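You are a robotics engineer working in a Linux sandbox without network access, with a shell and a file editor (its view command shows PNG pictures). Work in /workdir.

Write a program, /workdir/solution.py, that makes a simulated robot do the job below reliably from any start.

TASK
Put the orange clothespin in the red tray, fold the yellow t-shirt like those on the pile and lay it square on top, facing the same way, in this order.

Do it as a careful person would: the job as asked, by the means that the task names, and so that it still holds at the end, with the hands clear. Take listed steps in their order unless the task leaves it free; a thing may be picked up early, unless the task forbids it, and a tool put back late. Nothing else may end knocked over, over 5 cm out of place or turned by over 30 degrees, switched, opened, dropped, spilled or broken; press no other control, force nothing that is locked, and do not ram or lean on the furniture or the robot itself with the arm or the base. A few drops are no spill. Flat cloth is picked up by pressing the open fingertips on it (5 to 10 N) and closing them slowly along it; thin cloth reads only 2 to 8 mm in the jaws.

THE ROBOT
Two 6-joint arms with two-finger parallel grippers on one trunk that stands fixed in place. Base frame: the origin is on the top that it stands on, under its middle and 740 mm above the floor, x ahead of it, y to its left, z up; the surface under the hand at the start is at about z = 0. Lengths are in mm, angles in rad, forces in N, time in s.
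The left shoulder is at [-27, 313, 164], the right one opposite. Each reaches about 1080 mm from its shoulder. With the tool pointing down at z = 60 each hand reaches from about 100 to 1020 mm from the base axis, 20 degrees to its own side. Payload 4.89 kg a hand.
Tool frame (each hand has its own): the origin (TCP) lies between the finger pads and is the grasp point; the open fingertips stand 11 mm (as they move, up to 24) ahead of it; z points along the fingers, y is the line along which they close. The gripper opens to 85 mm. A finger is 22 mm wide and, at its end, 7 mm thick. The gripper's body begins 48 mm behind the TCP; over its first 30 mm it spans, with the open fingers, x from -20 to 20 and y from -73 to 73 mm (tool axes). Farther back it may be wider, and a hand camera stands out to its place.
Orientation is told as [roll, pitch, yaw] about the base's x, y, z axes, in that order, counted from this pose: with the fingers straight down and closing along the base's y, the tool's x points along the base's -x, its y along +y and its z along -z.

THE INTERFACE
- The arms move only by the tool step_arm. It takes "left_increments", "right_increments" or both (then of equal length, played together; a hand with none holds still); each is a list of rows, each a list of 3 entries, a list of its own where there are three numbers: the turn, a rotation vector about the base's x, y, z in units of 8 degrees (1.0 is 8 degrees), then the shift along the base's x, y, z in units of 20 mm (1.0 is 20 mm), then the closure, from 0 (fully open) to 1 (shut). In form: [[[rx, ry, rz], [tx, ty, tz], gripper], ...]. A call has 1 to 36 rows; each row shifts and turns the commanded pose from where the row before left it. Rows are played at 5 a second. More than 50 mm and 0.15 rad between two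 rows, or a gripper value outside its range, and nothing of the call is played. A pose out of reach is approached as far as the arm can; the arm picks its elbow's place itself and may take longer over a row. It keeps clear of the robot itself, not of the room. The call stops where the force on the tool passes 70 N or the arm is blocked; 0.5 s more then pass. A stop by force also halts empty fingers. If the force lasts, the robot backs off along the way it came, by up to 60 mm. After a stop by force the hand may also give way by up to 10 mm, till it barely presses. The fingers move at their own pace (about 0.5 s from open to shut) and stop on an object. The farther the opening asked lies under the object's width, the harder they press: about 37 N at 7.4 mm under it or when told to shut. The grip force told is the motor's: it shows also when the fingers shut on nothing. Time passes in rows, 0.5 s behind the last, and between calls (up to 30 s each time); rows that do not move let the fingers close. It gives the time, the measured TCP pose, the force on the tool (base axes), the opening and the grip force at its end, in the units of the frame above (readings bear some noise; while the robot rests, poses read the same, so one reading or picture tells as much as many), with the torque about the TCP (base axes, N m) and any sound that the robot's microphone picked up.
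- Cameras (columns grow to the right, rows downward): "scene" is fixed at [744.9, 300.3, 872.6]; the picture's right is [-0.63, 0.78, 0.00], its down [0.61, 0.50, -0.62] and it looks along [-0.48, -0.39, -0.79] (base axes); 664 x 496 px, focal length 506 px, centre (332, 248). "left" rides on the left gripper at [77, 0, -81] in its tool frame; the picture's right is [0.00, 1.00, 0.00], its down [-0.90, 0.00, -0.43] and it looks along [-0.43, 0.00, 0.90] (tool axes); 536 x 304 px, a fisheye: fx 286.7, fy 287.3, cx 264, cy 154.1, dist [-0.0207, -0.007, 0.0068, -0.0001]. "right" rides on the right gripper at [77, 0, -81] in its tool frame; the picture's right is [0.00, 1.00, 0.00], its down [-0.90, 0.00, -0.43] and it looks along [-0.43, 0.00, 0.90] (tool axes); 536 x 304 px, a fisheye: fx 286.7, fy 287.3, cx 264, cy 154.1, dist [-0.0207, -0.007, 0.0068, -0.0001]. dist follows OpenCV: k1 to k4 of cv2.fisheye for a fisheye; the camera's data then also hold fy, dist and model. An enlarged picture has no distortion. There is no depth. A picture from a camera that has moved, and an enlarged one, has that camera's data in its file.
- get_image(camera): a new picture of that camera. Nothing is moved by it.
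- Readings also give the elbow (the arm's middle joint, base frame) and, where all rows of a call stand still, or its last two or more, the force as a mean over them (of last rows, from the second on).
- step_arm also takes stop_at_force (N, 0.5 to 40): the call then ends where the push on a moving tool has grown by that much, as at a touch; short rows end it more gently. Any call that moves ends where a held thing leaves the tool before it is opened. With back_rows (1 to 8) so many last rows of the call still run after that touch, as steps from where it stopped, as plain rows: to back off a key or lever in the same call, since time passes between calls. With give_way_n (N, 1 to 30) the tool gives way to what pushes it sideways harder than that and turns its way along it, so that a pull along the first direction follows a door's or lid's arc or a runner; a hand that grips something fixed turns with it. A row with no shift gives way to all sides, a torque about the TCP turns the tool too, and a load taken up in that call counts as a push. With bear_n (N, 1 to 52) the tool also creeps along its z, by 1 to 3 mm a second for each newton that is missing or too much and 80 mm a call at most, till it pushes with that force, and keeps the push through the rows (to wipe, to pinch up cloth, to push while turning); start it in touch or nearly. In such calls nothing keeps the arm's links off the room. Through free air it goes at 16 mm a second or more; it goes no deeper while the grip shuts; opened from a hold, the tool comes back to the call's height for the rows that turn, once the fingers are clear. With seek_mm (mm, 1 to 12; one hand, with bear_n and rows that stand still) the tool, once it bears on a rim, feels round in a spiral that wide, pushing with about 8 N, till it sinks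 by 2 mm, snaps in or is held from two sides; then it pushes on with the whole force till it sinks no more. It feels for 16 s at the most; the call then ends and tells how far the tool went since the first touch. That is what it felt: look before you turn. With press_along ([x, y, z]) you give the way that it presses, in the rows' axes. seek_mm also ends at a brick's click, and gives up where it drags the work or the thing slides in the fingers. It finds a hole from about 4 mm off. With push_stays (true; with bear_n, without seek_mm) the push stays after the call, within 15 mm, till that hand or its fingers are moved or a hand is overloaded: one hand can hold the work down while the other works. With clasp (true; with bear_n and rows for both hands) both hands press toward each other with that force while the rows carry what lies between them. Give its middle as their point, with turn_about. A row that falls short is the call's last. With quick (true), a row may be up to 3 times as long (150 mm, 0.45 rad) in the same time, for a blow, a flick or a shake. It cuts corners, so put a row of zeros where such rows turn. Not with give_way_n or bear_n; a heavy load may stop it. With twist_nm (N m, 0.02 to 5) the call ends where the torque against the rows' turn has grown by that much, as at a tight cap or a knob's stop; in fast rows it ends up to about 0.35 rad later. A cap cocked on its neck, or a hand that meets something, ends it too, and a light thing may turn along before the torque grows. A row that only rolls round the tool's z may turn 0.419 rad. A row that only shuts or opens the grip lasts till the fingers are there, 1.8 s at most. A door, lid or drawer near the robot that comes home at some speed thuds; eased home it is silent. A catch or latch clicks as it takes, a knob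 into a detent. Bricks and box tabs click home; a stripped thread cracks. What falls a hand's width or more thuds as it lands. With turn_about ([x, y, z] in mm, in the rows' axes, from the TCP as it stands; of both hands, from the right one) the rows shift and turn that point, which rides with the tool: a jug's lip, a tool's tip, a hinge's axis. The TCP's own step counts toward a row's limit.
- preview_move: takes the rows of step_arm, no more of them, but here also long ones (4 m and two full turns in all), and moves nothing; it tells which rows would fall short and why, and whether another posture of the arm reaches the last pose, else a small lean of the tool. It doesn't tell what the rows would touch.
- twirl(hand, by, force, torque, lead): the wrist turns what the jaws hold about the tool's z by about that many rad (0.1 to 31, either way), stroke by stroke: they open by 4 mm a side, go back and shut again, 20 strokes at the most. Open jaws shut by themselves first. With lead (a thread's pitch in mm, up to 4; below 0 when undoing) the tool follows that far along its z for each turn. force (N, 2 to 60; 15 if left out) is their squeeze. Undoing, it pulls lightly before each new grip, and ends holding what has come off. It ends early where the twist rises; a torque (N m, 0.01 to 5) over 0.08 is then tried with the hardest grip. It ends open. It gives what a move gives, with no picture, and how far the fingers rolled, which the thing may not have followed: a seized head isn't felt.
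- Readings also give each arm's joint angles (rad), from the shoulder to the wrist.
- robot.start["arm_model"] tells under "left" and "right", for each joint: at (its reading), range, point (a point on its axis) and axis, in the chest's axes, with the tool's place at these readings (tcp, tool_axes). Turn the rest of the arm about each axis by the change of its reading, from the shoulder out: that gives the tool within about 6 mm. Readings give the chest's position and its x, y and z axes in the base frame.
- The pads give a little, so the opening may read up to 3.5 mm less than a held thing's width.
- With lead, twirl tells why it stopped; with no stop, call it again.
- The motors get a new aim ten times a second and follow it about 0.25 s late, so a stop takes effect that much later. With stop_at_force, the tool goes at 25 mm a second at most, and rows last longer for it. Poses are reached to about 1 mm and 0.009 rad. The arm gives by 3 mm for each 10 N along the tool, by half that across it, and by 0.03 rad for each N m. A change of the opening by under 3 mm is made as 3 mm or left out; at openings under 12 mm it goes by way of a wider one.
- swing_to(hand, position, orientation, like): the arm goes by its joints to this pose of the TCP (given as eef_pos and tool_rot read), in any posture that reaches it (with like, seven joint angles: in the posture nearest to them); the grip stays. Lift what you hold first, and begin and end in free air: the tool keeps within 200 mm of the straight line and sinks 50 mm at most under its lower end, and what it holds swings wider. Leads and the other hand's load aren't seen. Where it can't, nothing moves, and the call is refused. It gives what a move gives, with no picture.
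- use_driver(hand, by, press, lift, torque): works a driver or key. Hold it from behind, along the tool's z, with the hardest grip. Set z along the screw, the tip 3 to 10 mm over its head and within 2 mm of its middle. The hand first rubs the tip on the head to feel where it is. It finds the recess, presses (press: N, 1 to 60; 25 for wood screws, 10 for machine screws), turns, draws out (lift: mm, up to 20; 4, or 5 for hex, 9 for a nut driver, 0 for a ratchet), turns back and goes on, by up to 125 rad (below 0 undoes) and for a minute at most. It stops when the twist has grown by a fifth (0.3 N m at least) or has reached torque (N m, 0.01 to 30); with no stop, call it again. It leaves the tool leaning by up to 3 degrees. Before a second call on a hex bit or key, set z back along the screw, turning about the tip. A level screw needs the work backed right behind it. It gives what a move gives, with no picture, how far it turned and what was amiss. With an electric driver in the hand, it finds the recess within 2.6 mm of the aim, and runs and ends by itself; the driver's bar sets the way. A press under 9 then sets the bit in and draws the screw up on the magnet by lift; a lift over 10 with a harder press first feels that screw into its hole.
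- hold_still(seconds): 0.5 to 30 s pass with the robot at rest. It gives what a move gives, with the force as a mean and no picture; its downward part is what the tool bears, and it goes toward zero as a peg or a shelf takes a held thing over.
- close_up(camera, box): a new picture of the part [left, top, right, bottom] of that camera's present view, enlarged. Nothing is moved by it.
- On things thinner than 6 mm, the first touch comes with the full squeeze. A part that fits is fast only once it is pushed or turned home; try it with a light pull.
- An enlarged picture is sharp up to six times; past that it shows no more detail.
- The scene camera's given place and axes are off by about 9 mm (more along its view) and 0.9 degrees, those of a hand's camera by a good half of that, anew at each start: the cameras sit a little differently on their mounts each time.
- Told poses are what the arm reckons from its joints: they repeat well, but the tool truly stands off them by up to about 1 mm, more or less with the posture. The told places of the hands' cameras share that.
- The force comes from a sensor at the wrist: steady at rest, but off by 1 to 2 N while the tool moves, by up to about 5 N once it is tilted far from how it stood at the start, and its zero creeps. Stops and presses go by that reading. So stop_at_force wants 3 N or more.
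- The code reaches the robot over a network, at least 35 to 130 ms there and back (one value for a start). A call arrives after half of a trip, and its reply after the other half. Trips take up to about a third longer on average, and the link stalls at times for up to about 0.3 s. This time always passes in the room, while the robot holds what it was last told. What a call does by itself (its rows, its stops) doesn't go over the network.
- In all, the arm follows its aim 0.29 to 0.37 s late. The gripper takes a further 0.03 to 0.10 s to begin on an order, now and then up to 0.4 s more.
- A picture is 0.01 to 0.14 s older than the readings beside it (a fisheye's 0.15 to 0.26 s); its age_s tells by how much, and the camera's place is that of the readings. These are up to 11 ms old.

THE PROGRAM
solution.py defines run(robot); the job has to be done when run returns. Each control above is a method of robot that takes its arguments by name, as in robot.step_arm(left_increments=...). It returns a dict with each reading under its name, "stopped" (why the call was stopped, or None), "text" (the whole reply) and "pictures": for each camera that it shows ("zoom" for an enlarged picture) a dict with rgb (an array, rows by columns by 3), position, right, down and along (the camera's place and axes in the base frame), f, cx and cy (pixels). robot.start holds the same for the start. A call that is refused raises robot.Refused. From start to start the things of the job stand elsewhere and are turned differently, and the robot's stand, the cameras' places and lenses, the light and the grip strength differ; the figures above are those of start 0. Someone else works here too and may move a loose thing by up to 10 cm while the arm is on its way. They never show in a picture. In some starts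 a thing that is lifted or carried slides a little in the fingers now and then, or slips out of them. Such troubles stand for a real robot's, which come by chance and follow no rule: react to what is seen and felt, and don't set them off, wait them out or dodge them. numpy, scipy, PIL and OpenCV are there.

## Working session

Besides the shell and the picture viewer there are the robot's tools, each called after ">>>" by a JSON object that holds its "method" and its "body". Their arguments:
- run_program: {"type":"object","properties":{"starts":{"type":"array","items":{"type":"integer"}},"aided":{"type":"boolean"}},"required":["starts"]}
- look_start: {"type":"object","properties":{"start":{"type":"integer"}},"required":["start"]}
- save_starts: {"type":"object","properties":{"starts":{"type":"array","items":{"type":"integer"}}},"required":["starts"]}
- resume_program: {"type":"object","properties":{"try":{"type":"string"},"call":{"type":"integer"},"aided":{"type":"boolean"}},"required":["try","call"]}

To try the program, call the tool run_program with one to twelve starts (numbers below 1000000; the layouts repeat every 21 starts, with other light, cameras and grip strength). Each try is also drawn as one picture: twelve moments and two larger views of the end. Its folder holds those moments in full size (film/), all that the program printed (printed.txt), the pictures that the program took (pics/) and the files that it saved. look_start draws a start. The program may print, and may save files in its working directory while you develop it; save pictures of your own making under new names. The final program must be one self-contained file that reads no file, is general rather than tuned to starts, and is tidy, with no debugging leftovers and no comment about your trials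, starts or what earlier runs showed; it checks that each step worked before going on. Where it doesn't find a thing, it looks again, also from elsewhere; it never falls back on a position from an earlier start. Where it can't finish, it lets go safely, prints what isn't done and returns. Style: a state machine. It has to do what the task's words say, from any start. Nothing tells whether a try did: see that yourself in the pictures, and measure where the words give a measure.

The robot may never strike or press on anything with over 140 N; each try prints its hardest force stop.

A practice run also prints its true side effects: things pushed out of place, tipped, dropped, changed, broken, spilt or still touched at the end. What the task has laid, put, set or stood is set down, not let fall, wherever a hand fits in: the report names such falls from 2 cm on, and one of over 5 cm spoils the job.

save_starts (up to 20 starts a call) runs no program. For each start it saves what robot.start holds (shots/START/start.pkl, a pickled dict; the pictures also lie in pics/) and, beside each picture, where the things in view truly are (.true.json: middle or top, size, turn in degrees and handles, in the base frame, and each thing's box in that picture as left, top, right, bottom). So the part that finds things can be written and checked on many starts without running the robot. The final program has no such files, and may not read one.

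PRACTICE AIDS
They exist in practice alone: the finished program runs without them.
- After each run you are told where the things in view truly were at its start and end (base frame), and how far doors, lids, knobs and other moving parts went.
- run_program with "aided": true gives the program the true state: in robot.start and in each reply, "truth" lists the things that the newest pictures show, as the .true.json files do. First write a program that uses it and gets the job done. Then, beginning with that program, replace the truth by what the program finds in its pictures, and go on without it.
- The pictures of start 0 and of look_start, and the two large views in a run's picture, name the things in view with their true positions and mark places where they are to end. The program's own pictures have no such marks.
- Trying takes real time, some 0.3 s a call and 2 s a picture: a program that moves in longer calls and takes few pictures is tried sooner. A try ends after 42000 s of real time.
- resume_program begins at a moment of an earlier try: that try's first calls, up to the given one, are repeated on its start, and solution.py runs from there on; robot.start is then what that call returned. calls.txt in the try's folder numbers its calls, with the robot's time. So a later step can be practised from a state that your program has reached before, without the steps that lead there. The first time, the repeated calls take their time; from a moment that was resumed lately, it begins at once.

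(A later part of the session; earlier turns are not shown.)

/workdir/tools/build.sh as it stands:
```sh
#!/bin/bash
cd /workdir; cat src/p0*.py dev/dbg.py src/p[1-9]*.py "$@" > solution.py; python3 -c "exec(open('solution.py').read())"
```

```bash
cd /workdir && sed -n 268,312p src/p4_job.py && cat src/p2_eye.py src/p3_find.py && cat dev/dbg.py
```

```text
        log("over tray", I(above[:3]), pin and (I(pin.origin), I([pin.length, pin.width])), tray and (I(tray.origin), I([tray.length, tray.width])), I(self.tray.origin), arms.opening("left"))
        if pin is not None:
            self.pin.origin = pin.origin
        if tray is None:
            ahead = direction(above[3])
            higher = [pose(above[:2] + 40 * ahead, 200, above[3], 0.3 * ahead)]
            tray, _ = self.search("left", "tray", find_tray, higher + [moved(p, width=0) for p in OUTLOOKS["left"]])
            arms.move({"left": [moved(above, z=60), above]})
        self.tray = tray
        if distance(self.pin.origin, tray.origin) > 7:
            return "place_pin"
        seat = TRAY_FLOOR + BOARD_TOP * self.over_board(tray.corners()) + self.pin_hang + 2
        if arms.touch("left", above[2] - seat) and arms.at["left"][2] > seat + 15:
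            print("place_pin: the clothespin met the rim")
            arms.move({"left": [above]}, 20)
            return "place_pin"
        log("set down", I(arms.at["left"][:3]), round(seat), I(arms.readings["left_wrist_force"]), arms.opening("left"))
        self.open_and_rise()
        return "check_pin"

    def check_pin(self):
        view = self.look_at_tray()
        self.done[0] = pin_lies_in(view, self.tray)
        return "spread" if self.done[0] else "pick_pin"

    # ------------------------------------------------------------ laying the shirt out

    def clutter(self):
        return hull(np.vstack([self.board, self.tray.corners(), self.pile.corners()]))

    def take_ends(self, outline, ends):
        """Takes two ends of the shirt, the left hand first. Close to the right arm's base, that arm
        makes room meanwhile, and the left hand draws its end out of the way."""
        arms = self.arms
        spots, widths = (dict(zip(HANDS, part)) for part in zip(*sorted(ends, key=lambda end: -end[0][1])))

        def grip(hand, lean, twist):
            across = turned(unit(spots["left"] - spots["right"]), twist)
            return [resting(pose(spots[hand], 0, angle(across) - math.pi, lean * across, width), -1.5)
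                    for width in np.linspace(widths[hand], 0, 5)]

        right = grip("right", -0.2, 0)
        hover = backed(right[0], 110)
        lift = (0.35 * (480 - spots["left"][0]), 0)

# ---------------------------------------------------------------- cameras

class View:
    """An undistorted picture from a hand's camera, with the error of its mount taken out."""

    def __init__(self, picture, mount=(0.0,) * 6, grey=(0.0, 0.0)):
        self.picture, self.grey = picture, grey
        self.position, self.axes = self.placed(mount)
        self.centre, self.focal = np.array([picture["cx"], picture["cy"]]), picture["f"]

    def placed(self, mount):
        axes = np.array([self.picture[k] for k in ("right", "down", "along")], float).T
        return self.picture["position"] + axes @ mount[:3], axes @ Rotation.from_rotvec(mount[3:]).as_matrix()

    def sight(self, points):
        """Unit rays to these points, in the camera's axes."""
        rays = (points - self.position) @ self.axes
        return rays / np.linalg.norm(rays, axis=-1, keepdims=True)

    def plan(self, z, around=None, half=None, step=1.0):
        """The picture as seen straight down on the level z: all of it, or `half` mm round a spot."""
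        if around is None:
            way = (z - self.position[2]) / self.axes[2, 2]
            around, half = self.position[:2] + way * self.axes[:2, 2], round(0.9 * way)
        ticks = np.arange(-half, half, step)
        grid = around + ticks[:, None, None] * AHEAD + ticks[None, :, None] * LEFTWARD
        rays = self.sight(np.dstack([grid, np.full(grid.shape[:2], z)]))
        pixel = (self.centre + self.focal * rays[..., :2] / np.maximum(rays[..., 2:], 1e-3)).astype(np.float32)
        rgb = np.ascontiguousarray(self.picture["rgb"])
        seen = cv2.remap(np.ones(rgb.shape[:2], np.uint8), pixel, None, cv2.INTER_NEAREST) > 0
        return Plan(cv2.remap(rgb, pixel, None, cv2.INTER_LINEAR), seen, grid, step, self.grey)


def tint(rgb):
    """ln(red / green) and ln(green / blue), which shade and brightness leave alone."""
    light = np.log(cv2.GaussianBlur(rgb.astype(np.float32), (0, 0), 1.0) + 4)
    return light[..., :2] - light[..., 1:]


def table_tint(pictures):
    """The camera's colour cast, from the grey that fills most of these pictures."""
    tints = np.vstack([tint(p["rgb"])[::4, ::4].reshape(-1, 2) for p in pictures])
    grey = np.zeros(2)
    for width in (0.3, 0.15, 0.08):
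        grey = np.median(tints[np.abs(tints - grey).max(axis=1) < width], axis=0)
    return grey


COLOURS = {  # least and most of each of the two tints
    "yellow": ((0.03, 0.42), (0.42, 2.5)),
    "orange": ((0.42, 0.36), (1.3, 2.5)),
    "pale orange": ((0.36, 0.27), (1.3, 2.5)),
    "red": ((0.60, -0.3), (2.5, 0.30)),
    "blue": ((-1.5, -1.0), (-0.17, -0.10)),
    "wood": ((0.10, 0.20), (0.35, 0.42)),
}


class Plan:
    """A top view: `grid` holds each pixel's place on the table."""

    def __init__(self, rgb, seen, grid, step, grey):
        self.rgb, self.seen, self.grid, self.step = rgb, seen, grid, step
        self.tint = tint(rgb) - grey

    def places(self, columns_rows):
        return self.grid[0, 0] + self.step * np.asarray(columns_rows, float)[..., ::-1]

    def mask(self, colour):
        least, most = COLOURS[colour]
        hits = ((self.tint > least) & (self.tint < most)).all(axis=2) & self.seen & (self.rgb.max(axis=2) > 22)
        return cv2.morphologyEx(hits.astype(np.uint8), cv2.MORPH_OPEN, np.ones((3, 3)))

    def patches(self, colour, least_area):
        """The outlines of the patches of this colour, as places on the table, the largest first."""
        mask = cv2.morphologyEx(self.mask(colour), cv2.MORPH_CLOSE, np.ones((5, 5)))
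        outlines = cv2.findContours(mask, cv2.RETR_EXTERNAL, cv2.CHAIN_APPROX_NONE)[0]
        outlines = sorted(outlines, key=cv2.contourArea, reverse=True)
        return [self.places(o[:, 0]) for o in outlines if cv2.contourArea(o) * self.step ** 2 > least_area]


def landmarks(view, around):
    """Features near the table top: their places, rays and descriptors."""
    level = 15.0
    plan = view.plan(level, around, 260, 0.8)
    grey = cv2.cvtColor(plan.rgb, cv2.COLOR_RGB2GRAY)
    grey[~plan.seen] = np.median(grey[plan.seen])
    grey = cv2.createCLAHE(3, (4, 4)).apply(cv2.GaussianBlur(grey, (0, 0), 0.9))
    inside = cv2.erode(plan.seen.astype(np.uint8), np.ones((15, 15)))
    sift = cv2.SIFT_create(2500, contrastThreshold=0.01)
    spots = {(round(k.pt[0]), round(k.pt[1])): k for k in sift.detect(grey, inside)}
    upright = [cv2.KeyPoint(*k.pt, k.size, 0, k.response, k.octave) for k in spots.values()]
    upright, descriptors = sift.compute(grey, upright)
    places = plan.places(np.reshape([k.pt for k in upright], (-1, 2)))
    return places, view.sight(np.column_stack([places, np.full(len(places), level)])), descriptors


def ray_gaps(first, second, rays_first, rays_second, mount):
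    """By how much the rays of two views miss each other, and the heights where they meet."""
    (p, axes_p), (q, axes_q) = first.placed(mount), second.placed(mount)
    a, b = rays_first @ axes_p.T, rays_second @ axes_q.T
    normal = np.cross(a, b)
    size = np.linalg.norm(normal, axis=1) + 1e-9
    reach = np.einsum("ij,ij->i", np.cross(q - p, b), normal) / size ** 2
    return normal @ (q - p) / size, p[2] + a[:, 2] * reach


def calibrate(pictures, around):
    """The mount error (shift, turn) that makes several views of one spot agree, and how many
    features support it."""
    views = [View(p) for p in pictures]
    marks = [landmarks(v, around) for v in views]
    pairs = []
    for i, (places, rays, descriptors) in enumerate(marks):
        for j, (other_places, other_rays, other_descriptors) in enumerate(marks[:i]):
            if min(len(places), len(other_places)) < 3:
                continue
            near = (np.linalg.norm(places[:, None] - other_places[None], axis=2) < 60).astype(np.uint8)
            found = cv2.BFMatcher().knnMatch(descriptors, other_descriptors, k=2, mask=near)
            found = [m[0] for m in found if len(m) == 2 and m[0].distance < 0.75 * m[1].distance]
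            a, b = rays[[m.queryIdx for m in found]], other_rays[[m.trainIdx for m in found]]
            gap, z = ray_gaps(views[i], views[j], a, b, np.zeros(6))
            likely = (np.abs(gap) < 30) & (z > -100) & (z < 160)
            pairs.append((views[i], views[j], a[likely], b[likely]))
    spread = np.array([4, 4, 4, 0.01, 0.01, 0.015])

    def misfit(x):
        return np.concatenate([ray_gaps(*pair, x * spread)[0] / 0.7 for pair in pairs] + [x])

    x = np.zeros(6)
    for scale in (10, 3, 1):
        x = least_squares(misfit, x, loss="cauchy", f_scale=scale).x
    return x * spread, int((np.abs(misfit(x)[:-6]) < 1.5).sum())


# ---------------------------------------------------------------- finding things

def find_table_edge(view):
    """The x of the table's far edge, or of the end of the view if the table fills it."""
    plan = view.plan(0, step=2.0)
    middle = plan.grid.shape[1] // 2
    light = np.log(cv2.GaussianBlur(plan.rgb.astype(np.float32), (0, 0), 1.0) + 4)
    change = np.abs(light[4:] - light[:-4]).max(axis=2)
    change[cv2.dilate(plan.mask("yellow"), np.ones((15, 15)))[2:-2] > 0] = 0
    change = np.percentile(change[:, middle - 55:middle + 55], 20, axis=1)
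    xs = plan.grid[2:-2, 0, 0]
    return xs[(change > 0.06) & (xs > 560)].min(initial=xs[-1]) + 4


def find_tray(view):
    for outline in view.plan(TRAY_RIM).patches("red", 3000):
        tray = box_around(outline)
        if 70 < tray.width <= tray.length < 135:
            return tray
    return None


def find_pin(view, level=20.0):
    """The clothespin: a clearly orange part, with the glossy or half hidden parts in line with it."""
    plan = view.plan(level, step=0.6)
    pieces = plan.patches("pale orange", 25)
    for core in plan.patches("orange", 120):
        line = box_around(core)
        outline = np.vstack([core] + [piece for piece in pieces if (np.abs(line.local(piece)) < (75, 18)).all()])
        pin = box_around(outline)
        if 55 < pin.length < 95 and pin.width < 32:
            shape = cv2.moments(hull(outline))
            pin.u = direction(math.atan2(2 * shape["mu11"], shape["mu20"] - shape["mu02"]) / 2)
            return pin
    return None


def pin_lies_in(view, tray):
    pin = find_pin(view)
    return pin is not None and min(depth_in(tray.corners(), pin.at(u)) for u in (-30, 30)) > 2


def find_board(view):
    """The outline of as much of the board as is in view."""
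    patches = view.plan(BOARD_TOP).patches("wood", 600)
    return hull(np.vstack(patches)) if patches else None


def find_pile(view, level):
    """The top shirt of the pile, with u towards its collar: the end that is cut back at the shoulders."""
    for outline in view.plan(level).patches("blue", 25000):
        pile = box_around(outline)
        if area(outline) > 0.88 * pile.length * pile.width and pile.length < 1.4 * pile.width:
            cut = [-depth_in(outline, corner) for corner in pile.corners()]
            pile.u = pile.u * np.sign(sum(cut[:2]) - sum(cut[2:]))
            return pile
    return None


def level_of(views, colour, around):
    """The height at which the grain of a surface of this colour agrees between the views."""
    def grain(view, z):
        plan = view.plan(z, around, 130, 1.3)
        light = np.log(plan.rgb.sum(axis=2, dtype=np.float32) + 10)
        fine = cv2.GaussianBlur(light, (0, 0), 1.0) - cv2.GaussianBlur(light, (0, 0), 2.5)
        fine *= cv2.erode(plan.mask(colour), np.ones((7, 7)))
        return fine / (np.linalg.norm(fine) + 1e-9)

    return max(np.arange(15.0, 110.0, 2.0), key=lambda z: np.linalg.norm(sum(grain(view, z) for view in views)))


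def find_shirt(view, table_edge, level=4.0):
    """The outline of the yellow shirt, if all of it is in view."""
    plan = view.plan(level)
    in_view = hull(plan.grid[::4, ::4][plan.seen[::4, ::4]])
    for outline in plan.patches("yellow", 12000):
        if outline[:, 0].mean() < table_edge and all(depth_in(in_view, p) > 3 for p in hull(outline)):
            return outline
    return None


def drift(view, outline, spot, level):
    """By how much the cloth's edge near the spot lies off the outline, and how well it then fits."""
    reach, search = 45, 20
    seen = np.where(view.plan(level, spot, reach + search).mask("yellow"), 1, -1).astype(np.float32)
    expected = np.full((2 * reach, 2 * reach), -1, np.float32)
    cv2.fillPoly(expected, [np.int32(np.round(outline - spot + reach)[:, ::-1])], 1)
    fit = cv2.matchTemplate(seen, expected, cv2.TM_CCORR) / expected.size
    shifts = np.moveaxis(np.indices(fit.shape), 0, 2) - search
    best = np.unravel_index(np.argmax(fit - 0.002 * np.linalg.norm(shifts, axis=2)), fit.shape)
    return shifts[best].astype(float), float(fit[best])


# ---------------------------------------------------------------- reading the shirt's outline

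def tab_towards(outline, way):
    """The end of the outline in this direction: how square it is (0 to 1), its width and its middle."""
    local = Frame(np.zeros(2), way).local(outline)
    depth = local[:, 0].max() - local[:, 0]
    end, neck = local[depth < 3.5, 1], local[depth < 12, 1]
    unbroken = min(1.0, 3 * len(np.unique(np.round(end / 3))) / (np.ptp(end) + 3))
    return unbroken * np.ptp(end) / np.ptp(neck), np.ptp(end), outline[depth < 3.5].mean(axis=0)


def end_towards(outline, way, depth):
    """The spot this deep inside the outline's end."""
    reach = outline @ way
    tip = outline[reach > reach.max() - 12].mean(axis=0)
    return tip + (reach.max() - depth - tip @ way) * way


def find_cuffs(outline):
    """The spots and openings with which to take the heap by its cuffs. One cuff shows as the widest
    square tab and is taken by its free corner; the other is the squarest end opposite it."""
    tabs = [(way, *tab_towards(outline, way)) for way in map(direction, np.radians(np.arange(0, 360, 2)))]
    cuffs = [tab for tab in tabs if tab[1] > 0.85 and 35 < tab[2] < 70]
    if not cuffs:
        return None
    way, _, width, middle = max(cuffs, key=lambda tab: tab[2])
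    opposite = max((tab for tab in tabs if tab[0] @ way < -0.7), key=lambda tab: tab[1])
    tab = Frame(middle, way)
    local = tab.local(outline)
    behind = local[(local[:, 0] > -22) & (np.abs(local[:, 1]) < 70), 1]
    free = -np.sign(behind.min() + behind.max())
    return [(tab.at(-13, free * (width / 2 - 10)), 38), (end_towards(outline, unit(opposite[3] - middle), 8), 62)]


def find_ends(outline, way):
    """The spots and openings with which to take a shirt whose cuffs do not show: what hung lowest
    when it was last held up, which now points along `way`, and the side end farthest from that."""
    lowest = farthest(outline, way)
    other = max((farthest(outline, side * perp(way)) for side in (1, -1)), key=lambda end: distance(end, lowest))
    return [(end_towards(outline, side * unit(lowest - other), 16), 50) for side in (1, -1)]


def find_hem(outline, way):
    """The left and right corners of the hem, if it lies straight and open at this end of the shirt."""
    corners = sorted((farthest(outline, way + side * perp(way)) for side in (1, -1)), key=lambda p: -p[1])
    outward = perp(unit(corners[0] - corners[1]))
    hem = Frame(np.mean(corners, axis=0), outward * np.sign(outward @ way))
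    half = distance(*corners) / 2
    local = hem.local(outline)
    edge = local[(np.abs(local[:, 1]) < half - 15) & (local[:, 0] > -60), 0]
    if not 135 < half < 180 or len(edge) == 0 or np.abs(edge).max() > 30:
        return None
    return dict(zip(HANDS, corners))


def edges_at(local, u):
    """The outline's least and greatest v at this u."""
    v = local[np.abs(local[:, 0] - u) < 11, 1]
    return v.min(), v.max()


def flat_axes(outline, way):
    """Axes from the collar's end to the hem and the length between them, if the body lies flat."""
    hem = find_hem(outline, way)
    if hem is None:
        return None
    middle = (hem["left"] + hem["right"]) / 2
    frame = Frame(middle, way)
    for _ in range(3):
        origin = np.mean([farthest(outline, side * 0.25 * frame.v - frame.u) for side in (1, -1)], axis=0)
        frame = Frame(origin, unit(middle - origin))
    length, local = distance(frame.origin, middle), frame.local(outline)
    edges = np.array([edges_at(local, u) for u in np.linspace(0.5, 0.9, 6) * length])
    collar = np.ptp(edges_at(local, 0))
    flat = 395 < length < 470 and np.abs(np.abs(edges) - 160).max() < 32 and collar < 170
    return (frame, length) if flat else None


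def lies_face_up(view, frame):
    """Whether the deep neckline of the shirt's front shows."""
    plan = view.plan(4, frame.at(45), 80, 0.5)
    local = frame.local(plan.grid)
    light = np.log(plan.rgb.sum(axis=2, dtype=np.float32) + 10)
    seams = cv2.GaussianBlur(light, (0, 0), 7) - cv2.GaussianBlur(light, (0, 0), 1.5)
    middle = np.abs(local[..., 1]) < 16
    return max(seams[middle & (np.abs(local[..., 0] - u) < 1)].mean() for u in range(42, 76)) > 0.028


def folded_box(outline, way):
    """The rectangle of a folded shirt, set by the middle of its sides and ends rather than by bulges."""
    frame = box_around(outline, way)
    stations = np.linspace(-0.3, 0.3, 7) * frame.length
    local = frame.local(outline)
    edges = np.array([edges_at(local, u) for u in stations])
    slope, offset = np.polyfit(stations, edges.mean(axis=1), 1)
    frame = Frame(frame.at(0, offset), unit(frame.u + slope * frame.v))
    ends = frame.local(outline)[:, 0]
    return Box(frame.at((ends.min() + ends.max()) / 2), frame.u, np.ptp(ends), float(np.ptp(edges, axis=1).mean()))


def is_folded(outline, box, pile):
    """Whether the outline fills its rectangle, and that is about as large as the pile."""
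    filled = 0.85 < area(outline) / (box.length * box.width) < 1.1
    return filled and abs(box.length - pile.length) < 45 and abs(box.width - pile.width) < 45


def place_to_fold(table_edge, clutter):
    """Axes for the flat shirt where it has the most room and both hands reach all of it."""
    def room(frame):
        shirt = hull([frame.at(u, side * v) for u, v in ((-30, 235), (170, 235), (445, 165)) for side in (1, -1)])
        return min(table_edge - 20 - shirt[:, 0].max(),
                   min(-depth_in(shirt, p) for p in clutter) - 25,
                   (frame.origin - SHOULDER["right"]) @ frame.u - 280,
                   770 - distance(frame.at(430, -150), SHOULDER["right"]),
                   790 - distance(frame.at(415, -150), SHOULDER["left"]),
                   690 - distance(frame.at(-105, 150), SHOULDER["left"]))

    places = itertools.product(range(240, 440, 10), range(-320, -100, 10), np.radians(range(40, 72, 4)))
    return max((Frame(np.array([x, y], float), direction(turn)) for x, y, turn in places), key=room)


import time
T0 = time.time()
def log(*a):
    with open("log.txt", "a") as f: print(f"[{time.time()-T0:.0f}]", *a, file=f)
def I(a): return np.round(np.array(a, float)).astype(int).tolist()
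```

```bash
cd /workdir && tools/build.sh && cp -r src dev/src_029 && wc -l solution.py
```

```text
1231 solution.py
```

>>> {"method": "run_program", "body": {"starts": [216,214,225,217,223,229,230,210,228,211,219,224]}}

```text
start 216: the program ran to its end; ended at 233 s after 147 calls; force stops 0; side effects: none; picture: runs/029_start216/film.png
truly, at the start (base frame, mm): orange clothespin middle [181.0, 339.0, 17.0], turned -129.0 degrees; red tray inside top [198.0, 221.0, 15.0], turned 27.0 degrees; yellow t-shirt middle [284.0, -415.0, 28.0], its own corners (two of the hem, then the upper outer ends) [[221.0, -398.0, 2.0], [251.0, -485.0, 2.0], [281.0, -512.0, 1.0], [239.0, -333.0, 1.0]], the middle of its top edge [384.0, -434.0, 2.0], 20% lying open; empty can middle [490.0, 720.0, 161.0], turned -30.0 degrees; empty can middle [415.0, 720.0, 161.0], turned 10.0 degrees; empty can middle [490.0, 805.0, 161.0], turned 50.0 degrees; canning lid middle [330.0, 730.0, 211.0], turned -10.0 degrees; new apple sauce jar middle [330.0, 730.0, 157.0], turned -10.0 degrees; canning lid middle [230.0, 730.0, 211.0], turned -10.0 degrees; new plum jam jar middle [230.0, 730.0, 157.0], turned -10.0 degrees
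truly, at the end (base frame, mm): orange clothespin middle [200.0, 220.0, 23.0], turned -103.0 degrees; red tray inside top [198.0, 221.0, 15.0], turned 27.0 degrees; yellow t-shirt middle [-17.0, 185.0, 69.0], its own corners (two of the hem, then the upper outer ends) [[50.0, 215.0, 56.0], [50.0, 163.0, 59.0], [10.0, 243.0, 66.0], [49.0, 138.0, 75.0]], the middle of its top edge [110.0, 209.0, 51.0], 26% lying open; folded blue t-shirt middle [-4.0, 189.0, 42.0], turned -80.0 degrees; folded green t-shirt middle [-4.0, 199.0, 21.0], turned -83.0 degrees; laundry board middle [50.0, 201.0, 6.0], turned -81.0 degrees; red tray middle [198.0, 221.0, 26.0], turned 27.0 degrees
truly, parts that move: fabric dyes drawer slides from 0 (shut) to 241 (open) mm: 0 at the start, 0 to 0 on the way, 0 at the end; cedar blocks drawer slides from 0 (shut) to 241 (open) mm: 0 at the start, 0 to 0 on the way, 0 at the end
Done.

start 214: the program ran to its end; ended at 223 s after 137 calls; force stops 0; side effects: none; picture: runs/029_start214/film.png
truly, at the start (base frame, mm): orange clothespin middle [188.0, 341.0, 8.0], turned 80.0 degrees; red tray inside top [218.0, 191.0, 15.0], turned 100.0 degrees; yellow t-shirt middle [334.0, -437.0, 28.0], its own corners (two of the hem, then the upper outer ends) [[274.0, -409.0, 2.0], [289.0, -500.0, 2.0], [315.0, -531.0, 1.0], [303.0, -349.0, 1.0]], the middle of its top edge [429.0, -472.0, 2.0], 21% lying open; canning lid middle [380.0, 680.0, 211.0], turned -10.0 degrees; empty can middle [465.0, 670.0, 161.0], turned 10.0 degrees; empty can middle [540.0, 670.0, 161.0], turned -30.0 degrees; canning lid middle [280.0, 680.0, 211.0], turned -10.0 degrees; new apple sauce jar middle [380.0, 680.0, 157.0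], turned -10.0 degrees; empty can middle [540.0, 755.0, 161.0], turned 50.0 degrees; new plum jam jar middle [280.0, 680.0, 157.0], turned -10.0 degrees
truly, at the end (base frame, mm): orange clothespin middle [218.0, 192.0, 23.0], turned 50.0 degrees; red tray inside top [218.0, 191.0, 15.0], turned 100.0 degrees; yellow t-shirt middle [-8.0, 202.0, 67.0], its own corners (two of the hem, then the upper outer ends) [[62.0, 261.0, 67.0], [45.0, 149.0, 67.0], [31.0, 239.0, 66.0], [61.0, 160.0, 64.0]], the middle of its top edge [114.0, 214.0, 54.0], 28% lying open; folded blue t-shirt middle [5.0, 202.0, 42.0], turned -89.0 degrees; folded green t-shirt middle [3.0, 205.0, 21.0], turned -91.0 degrees; laundry board middle [60.0, 205.0, 6.0], turned -90.0 degrees; red tray middle [218.0, 191.0, 26.0], turned 100.0 degrees
truly, parts that move: fabric dyes drawer slides from 0 (shut) to 241 (open) mm: 0 at the start, 0 to 0 on the way, 0 at the end
Done.

start 225: the program ran to its end; ended at 218 s after 135 calls; force stops 0; side effects: wj tee is still touched; picture: runs/029_start225/film.png
truly, at the start (base frame, mm): orange clothespin middle [273.0, 387.0, 8.0], turned -73.0 degrees; red tray inside top [238.0, 181.0, 15.0], turned -90.0 degrees; yellow t-shirt middle [437.0, -390.0, 28.0], its own corners (two of the hem, then the upper outer ends) [[379.0, -360.0, 2.0], [390.0, -451.0, 2.0], [414.0, -484.0, 1.0], [410.0, -301.0, 1.0]], the middle of its top edge [531.0, -429.0, 2.0], 21% lying open; canning lid middle [430.0, 730.0, 211.0], turned -10.0 degrees; canning lid middle [330.0, 730.0, 211.0], turned -10.0 degrees; new apple sauce jar middle [430.0, 730.0, 157.0], turned -10.0 degrees; empty can middle [515.0, 720.0, 161.0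], turned 10.0 degrees; new plum jam jar middle [330.0, 730.0, 157.0], turned -10.0 degrees; empty can middle [590.0, 720.0, 161.0], turned -30.0 degrees; empty can middle [590.0, 805.0, 161.0], turned 50.0 degrees; jar sealer middle [115.0, 830.0, 230.0], turned 0.0 degrees
truly, at the end (base frame, mm): orange clothespin middle [238.0, 180.0, 23.0], turned -41.0 degrees; red tray inside top [238.0, 181.0, 15.0], turned -90.0 degrees; yellow t-shirt middle [48.0, 229.0, 66.0], its own corners (two of the hem, then the upper outer ends) [[136.0, 284.0, 58.0], [117.0, 186.0, 58.0], [87.0, 240.0, 61.0], [120.0, 212.0, 61.0]], the middle of its top edge [164.0, 222.0, 54.0], 29% lying open; folded blue t-shirt middle [55.0, 227.0, 42.0], turned -89.0 degrees; folded green t-shirt middle [53.0, 231.0, 21.0], turned -91.0 degrees; laundry board middle [110.0, 231.0, 6.0], turned -90.0 degrees; red tray middle [238.0, 181.0, 26.0], turned -90.0 degrees
truly, parts that move: fabric dyes drawer slides from 0 (shut) to 241 (open) mm: 0 at the start, 0 to 0 on the way, 0 at the end
Done.

start 217: the program ran to its end; ended at 224 s after 131 calls; force stops 0; side effects: none; picture: runs/029_start217/film.png
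truly, at the start (base frame, mm): orange clothespin middle [239.0, 264.0, 19.0], turned 37.0 degrees; red tray inside top [241.0, 166.0, 15.0], turned -86.0 degrees; yellow t-shirt middle [398.0, -485.0, 28.0], its own corners (two of the hem, then the upper outer ends) [[342.0, -450.0, 2.0], [345.0, -542.0, 2.0], [367.0, -577.0, 1.0], [379.0, -394.0, 1.0]], the middle of its top edge [488.0, -533.0, 2.0], 21% lying open
truly, at the end (base frame, mm): orange clothespin middle [240.0, 166.0, 23.0], turned 45.0 degrees; red tray inside top [241.0, 166.0, 15.0], turned -86.0 degrees; yellow t-shirt middle [48.0, 196.0, 68.0], its own corners (two of the hem, then the upper outer ends) [[127.0, 237.0, 55.0], [112.0, 189.0, 56.0], [75.0, 254.0, 69.0], [109.0, 150.0, 74.0]], the middle of its top edge [171.0, 206.0, 51.0], 26% lying open; folded blue t-shirt middle [55.0, 198.0, 42.0], turned -84.0 degrees; folded green t-shirt middle [55.0, 205.0, 21.0], turned -87.0 degrees; laundry board middle [109.0, 205.0, 6.0], turned -86.0 degrees; red tray middle [241.0, 166.0, 26.0], turned -86.0 degrees
Done.

start 223: the program ran to its end; ended at 223 s after 128 calls; force stops 0; side effects: none; picture: runs/029_start223/film.png
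truly, at the start (base frame, mm): orange clothespin middle [257.0, 260.0, 19.0], turned 172.0 degrees; red tray inside top [368.0, 240.0, 11.0], turned 62.0 degrees; yellow t-shirt middle [474.0, -429.0, 28.0], its own corners (two of the hem, then the upper outer ends) [[413.0, -406.0, 2.0], [434.0, -495.0, 2.0], [462.0, -525.0, 1.0], [438.0, -343.0, 1.0]], the middle of its top edge [572.0, -458.0, 2.0], 20% lying open; red tray middle [369.0, 240.0, 22.0], turned 62.0 degrees
truly, at the end (base frame, mm): orange clothespin middle [387.0, 264.0, 17.0], turned -142.0 degrees; red tray inside top [374.0, 253.0, 10.0], turned 81.0 degrees; yellow t-shirt middle [90.0, 203.0, 66.0], its own corners (two of the hem, then the upper outer ends) [[167.0, 252.0, 62.0], [150.0, 167.0, 62.0], [157.0, 221.0, 56.0], [163.0, 176.0, 64.0]], the middle of its top edge [213.0, 221.0, 54.0], 30% lying open; folded blue t-shirt middle [98.0, 199.0, 42.0], turned -88.0 degrees; folded green t-shirt middle [97.0, 203.0, 21.0], turned -90.0 degrees; laundry board middle [153.0, 203.0, 6.0], turned -89.0 degrees
Done.

start 229: the program ran to its end; ended at 226 s after 129 calls; force stops 0; side effects: none; picture: runs/029_start229/film.png
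truly, at the start (base frame, mm): orange clothespin middle [340.0, 323.0, 8.0], turned -137.0 degrees; red tray inside top [263.0, 141.0, 15.0], turned -98.0 degrees; yellow t-shirt middle [458.0, -550.0, 28.0], its own corners (two of the hem, then the upper outer ends) [[400.0, -520.0, 2.0], [410.0, -611.0, 2.0], [435.0, -644.0, 1.0], [432.0, -460.0, 1.0]], the middle of its top edge [552.0, -590.0, 2.0], 21% lying open; canning lid middle [430.0, 630.0, 211.0], turned -10.0 degrees; canning lid middle [330.0, 630.0, 211.0], turned -10.0 degrees; empty can middle [515.0, 620.0, 161.0], turned 10.0 degrees; new apple sauce jar middle [430.0, 630.0, 157.0], turned -10.0 degrees; empty can middle [590.0, 620.0, 161.0], turned -30.0 degrees; new plum jam jar middle [330.0, 630.0, 157.0], turned -10.0 degrees; empty can middle [590.0, 705.0, 161.0], turned 50.0 degrees
truly, at the end (base frame, mm): orange clothespin middle [263.0, 141.0, 23.0], turned -148.0 degrees; red tray inside top [263.0, 141.0, 15.0], turned -98.0 degrees; yellow t-shirt middle [74.0, 214.0, 65.0], its own corners (two of the hem, then the upper outer ends) [[178.0, 253.0, 62.0], [157.0, 166.0, 56.0], [128.0, 249.0, 65.0], [116.0, 176.0, 75.0]], the middle of its top edge [188.0, 201.0, 54.0], 27% lying open; folded blue t-shirt middle [87.0, 212.0, 42.0], turned -96.0 degrees; folded green t-shirt middle [86.0, 210.0, 21.0], turned -99.0 degrees; laundry board middle [142.0, 208.0, 6.0], turned -98.0 degrees; red tray middle [263.0, 141.0, 26.0], turned -98.0 degrees
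Done.

start 230: the program ran to its end; ended at 223 s after 132 calls; force stops 0; side effects: none; picture: runs/029_start230/film.png
truly, at the start (base frame, mm): orange clothespin middle [270.0, 338.0, 16.0], turned 43.0 degrees; red tray inside top [328.0, 223.0, 15.0], turned 81.0 degrees; yellow t-shirt middle [448.0, -484.0, 28.0], its own corners (two of the hem, then the upper outer ends) [[383.0, -490.0, 2.0], [441.0, -561.0, 2.0], [479.0, -575.0, 1.0], [378.0, -423.0, 1.0]], the middle of its top edge [549.0, -467.0, 2.0], 20% lying open; canning lid middle [480.0, 680.0, 211.0], turned -10.0 degrees; empty can middle [565.0, 670.0, 161.0], turned 10.0 degrees; canning lid middle [380.0, 680.0, 211.0], turned -10.0 degrees; new apple sauce jar middle [480.0, 680.0, 157.0], turned -10.0 degrees; empty can middle [640.0, 670.0, 161.0], turned -30.0 degrees; empty can middle [640.0, 755.0, 161.0], turned 50.0 degrees; new plum jam jar middle [380.0, 680.0, 157.0], turned -10.0 degrees; jar sealer pump middle [235.0, 800.0, 256.0], slid to -0.0 (shut 0.0, open 40.0); jar sealer head middle [120.0, 771.0, 287.0], slid to 0.2 (shut 0.0, open 36.0); jar sealer middle [165.0, 780.0, 230.0], turned 0.0 degrees
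truly, at the end (base frame, mm): orange clothespin middle [327.0, 229.0, 23.0], turned 32.0 degrees; red tray inside top [328.0, 223.0, 15.0], turned 81.0 degrees; yellow t-shirt middle [86.0, 214.0, 67.0], its own corners (two of the hem, then the upper outer ends) [[174.0, 264.0, 54.0], [154.0, 188.0, 54.0], [131.0, 253.0, 64.0], [146.0, 168.0, 67.0]], the middle of its top edge [211.0, 213.0, 54.0], 28% lying open; folded blue t-shirt middle [98.0, 210.0, 42.0], turned -88.0 degrees; folded green t-shirt middle [97.0, 214.0, 21.0], turned -90.0 degrees; laundry board middle [153.0, 214.0, 6.0], turned -89.0 degrees
truly, parts that move: jar sealer pump slides from 0 (shut) to 40 (open) mm: -0 at the start, -0 to -0 on the way, -0 at the end; jar sealer head slides from 0 (shut) to 36 (open) mm: 0.2 at the start, 0.2 to 0.2 on the way, 0.2 at the end
Done.

start 210: the program ran to its end; ended at 254 s after 139 calls; force stops 0; side effects: none; picture: runs/029_start210/film.png
truly, at the start (base frame, mm): orange clothespin middle [370.0, 253.0, 8.0], turned 159.0 degrees; red tray inside top [288.0, 155.0, 15.0], turned -90.0 degrees; yellow t-shirt middle [424.0, -478.0, 28.0], its own corners (two of the hem, then the upper outer ends) [[373.0, -437.0, 2.0], [365.0, -528.0, 2.0], [383.0, -566.0, 1.0], [416.0, -385.0, 1.0]], the middle of its top edge [508.0, -537.0, 2.0], 20% lying open; red tray middle [288.0, 155.0, 26.0], turned -90.0 degrees
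truly, at the end (base frame, mm): orange clothespin middle [288.0, 155.0, 23.0], turned 139.0 degrees; red tray inside top [288.0, 155.0, 15.0], turned -90.0 degrees; yellow t-shirt middle [93.0, 200.0, 68.0], its own corners (two of the hem, then the upper outer ends) [[180.0, 230.0, 55.0], [169.0, 174.0, 56.0], [136.0, 247.0, 73.0], [145.0, 149.0, 71.0]], the middle of its top edge [212.0, 208.0, 54.0], 26% lying open; folded blue t-shirt middle [105.0, 202.0, 42.0], turned -89.0 degrees; folded green t-shirt middle [103.0, 205.0, 21.0], turned -91.0 degrees; laundry board middle [160.0, 205.0, 6.0], turned -90.0 degrees; red tray middle [288.0, 155.0, 26.0], turned -90.0 degrees
Done.

start 228: the program ran to its end; ended at 223 s after 129 calls; force stops 0; side effects: none; picture: runs/029_start228/film.png
truly, at the start (base frame, mm): orange clothespin middle [326.0, 321.0, 15.0], turned -46.0 degrees; red tray inside top [358.0, 193.0, 13.0], turned 63.0 degrees; yellow t-shirt middle [432.0, -464.0, 28.0], its own corners (two of the hem, then the upper outer ends) [[381.0, -423.0, 2.0], [372.0, -514.0, 2.0], [389.0, -551.0, 1.0], [424.0, -371.0, 1.0]], the middle of its top edge [515.0, -523.0, 2.0], 20% lying open; canning lid middle [480.0, 680.0, 211.0], turned -10.0 degrees; canning lid middle [380.0, 680.0, 211.0], turned -10.0 degrees; new apple sauce jar middle [480.0, 680.0, 157.0], turned -10.0 degrees; new plum jam jar middle [380.0, 680.0, 157.0], turned -10.0 degrees; empty can middle [565.0, 670.0, 161.0], turned 10.0 degrees; empty can middle [640.0, 670.0, 161.0], turned -30.0 degrees; empty can middle [640.0, 755.0, 161.0], turned 50.0 degrees; red tray middle [360.0, 193.0, 24.0], turned 63.0 degrees; jar sealer middle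 [165.0, 780.0, 230.0], turned 0.0 degrees; jar sealer head middle [120.0, 771.0, 287.0], slid to 0.2 (shut 0.0, open 36.0)
truly, at the end (base frame, mm): orange clothespin middle [396.0, 221.0, 17.0], turned -57.0 degrees; red tray inside top [383.0, 213.0, 10.0], turned 81.0 degrees; yellow t-shirt middle [92.0, 205.0, 69.0], its own corners (two of the hem, then the upper outer ends) [[186.0, 238.0, 59.0], [148.0, 181.0, 56.0], [131.0, 252.0, 76.0], [146.0, 166.0, 75.0]], the middle of its top edge [213.0, 208.0, 54.0], 26% lying open; folded blue t-shirt middle [105.0, 204.0, 42.0], turned -92.0 degrees; folded green t-shirt middle [103.0, 205.0, 21.0], turned -95.0 degrees; laundry board middle [160.0, 204.0, 6.0], turned -93.0 degrees
truly, parts that move: jar sealer head slides from 0 (shut) to 36 (open) mm: 0.2 at the start, 0.2 to 0.2 on the way, 0.2 at the end
Done.

start 211: the program ran to its end; ended at 208 s after 127 calls; force stops 0; side effects: none; picture: runs/029_start211/film.png
truly, at the start (base frame, mm): orange clothespin middle [332.0, 258.0, 19.0], turned -35.0 degrees; red tray inside top [286.0, 151.0, 15.0], turned -89.0 degrees; yellow t-shirt middle [506.0, -483.0, 28.0], its own corners (two of the hem, then the upper outer ends) [[441.0, -474.0, 2.0], [481.0, -557.0, 2.0], [515.0, -579.0, 1.0], [451.0, -408.0, 1.0]], the middle of its top edge [607.0, -490.0, 2.0], 21% lying open; red tray middle [286.0, 151.0, 26.0], turned -89.0 degrees
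truly, at the end (base frame, mm): orange clothespin middle [286.0, 150.0, 23.0], turned -38.0 degrees; red tray inside top [286.0, 151.0, 15.0], turned -89.0 degrees; yellow t-shirt middle [90.0, 197.0, 68.0], its own corners (two of the hem, then the upper outer ends) [[201.0, 244.0, 61.0], [167.0, 171.0, 57.0], [127.0, 240.0, 75.0], [137.0, 158.0, 83.0]], the middle of its top edge [195.0, 213.0, 55.0], 25% lying open; folded blue t-shirt middle [102.0, 195.0, 42.0], turned -88.0 degrees; folded green t-shirt middle [100.0, 199.0, 21.0], turned -90.0 degrees; laundry board middle [157.0, 199.0, 6.0], turned -89.0 degrees; red tray middle [286.0, 151.0, 26.0], turned -89.0 degrees
Done.

start 219: the program ran to its end; ended at 258 s after 142 calls; force stops 0; side effects: none; picture: runs/029_start219/film.png
truly, at the start (base frame, mm): orange clothespin middle [353.0, 222.0, 8.0], turned -176.0 degrees; red tray inside top [282.0, 125.0, 15.0], turned -93.0 degrees; yellow t-shirt middle [496.0, -509.0, 28.0], its own corners (two of the hem, then the upper outer ends) [[431.0, -500.0, 2.0], [471.0, -583.0, 2.0], [505.0, -605.0, 1.0], [441.0, -433.0, 1.0]], the middle of its top edge [597.0, -516.0, 2.0], 20% lying open
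truly, at the end (base frame, mm): orange clothespin middle [284.0, 124.0, 23.0], turned -142.0 degrees; red tray inside top [282.0, 125.0, 15.0], turned -93.0 degrees; yellow t-shirt middle [91.0, 178.0, 66.0], its own corners (two of the hem, then the upper outer ends) [[180.0, 212.0, 59.0], [153.0, 134.0, 64.0], [144.0, 204.0, 63.0], [156.0, 144.0, 67.0]], the middle of its top edge [204.0, 173.0, 54.0], 27% lying open; folded blue t-shirt middle [101.0, 181.0, 42.0], turned -91.0 degrees; folded green t-shirt middle [100.0, 182.0, 21.0], turned -94.0 degrees; laundry board middle [156.0, 181.0, 6.0], turned -93.0 degrees; red tray middle [282.0, 125.0, 26.0], turned -93.0 degrees
Done.

start 224: the program ran to its end; ended at 236 s after 140 calls; force stops 0; side effects: none; picture: runs/029_start224/film.png
truly, at the start (base frame, mm): orange clothespin middle [317.0, 343.0, 7.0], turned -173.0 degrees; red tray inside top [315.0, 192.0, 15.0], turned 2.0 degrees; yellow t-shirt middle [438.0, -468.0, 28.0], its own corners (two of the hem, then the upper outer ends) [[374.0, -454.0, 2.0], [408.0, -540.0, 2.0], [440.0, -565.0, 1.0], [389.0, -389.0, 1.0]], the middle of its top edge [539.0, -483.0, 2.0], 20% lying open; red tray middle [315.0, 192.0, 26.0], turned 2.0 degrees
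truly, at the end (base frame, mm): orange clothespin middle [313.0, 194.0, 22.0], turned 145.0 degrees; red tray inside top [315.0, 192.0, 15.0], turned 2.0 degrees; yellow t-shirt middle [90.0, 227.0, 67.0], its own corners (two of the hem, then the upper outer ends) [[169.0, 264.0, 60.0], [132.0, 190.0, 58.0], [141.0, 266.0, 64.0], [151.0, 183.0, 60.0]], the middle of its top edge [222.0, 229.0, 54.0], 28% lying open; folded blue t-shirt middle [103.0, 224.0, 42.0], turned -93.0 degrees; folded green t-shirt middle [101.0, 224.0, 21.0], turned -95.0 degrees; laundry board middle [158.0, 223.0, 6.0], turned -94.0 degrees
Not done: fold the t-shirt
```

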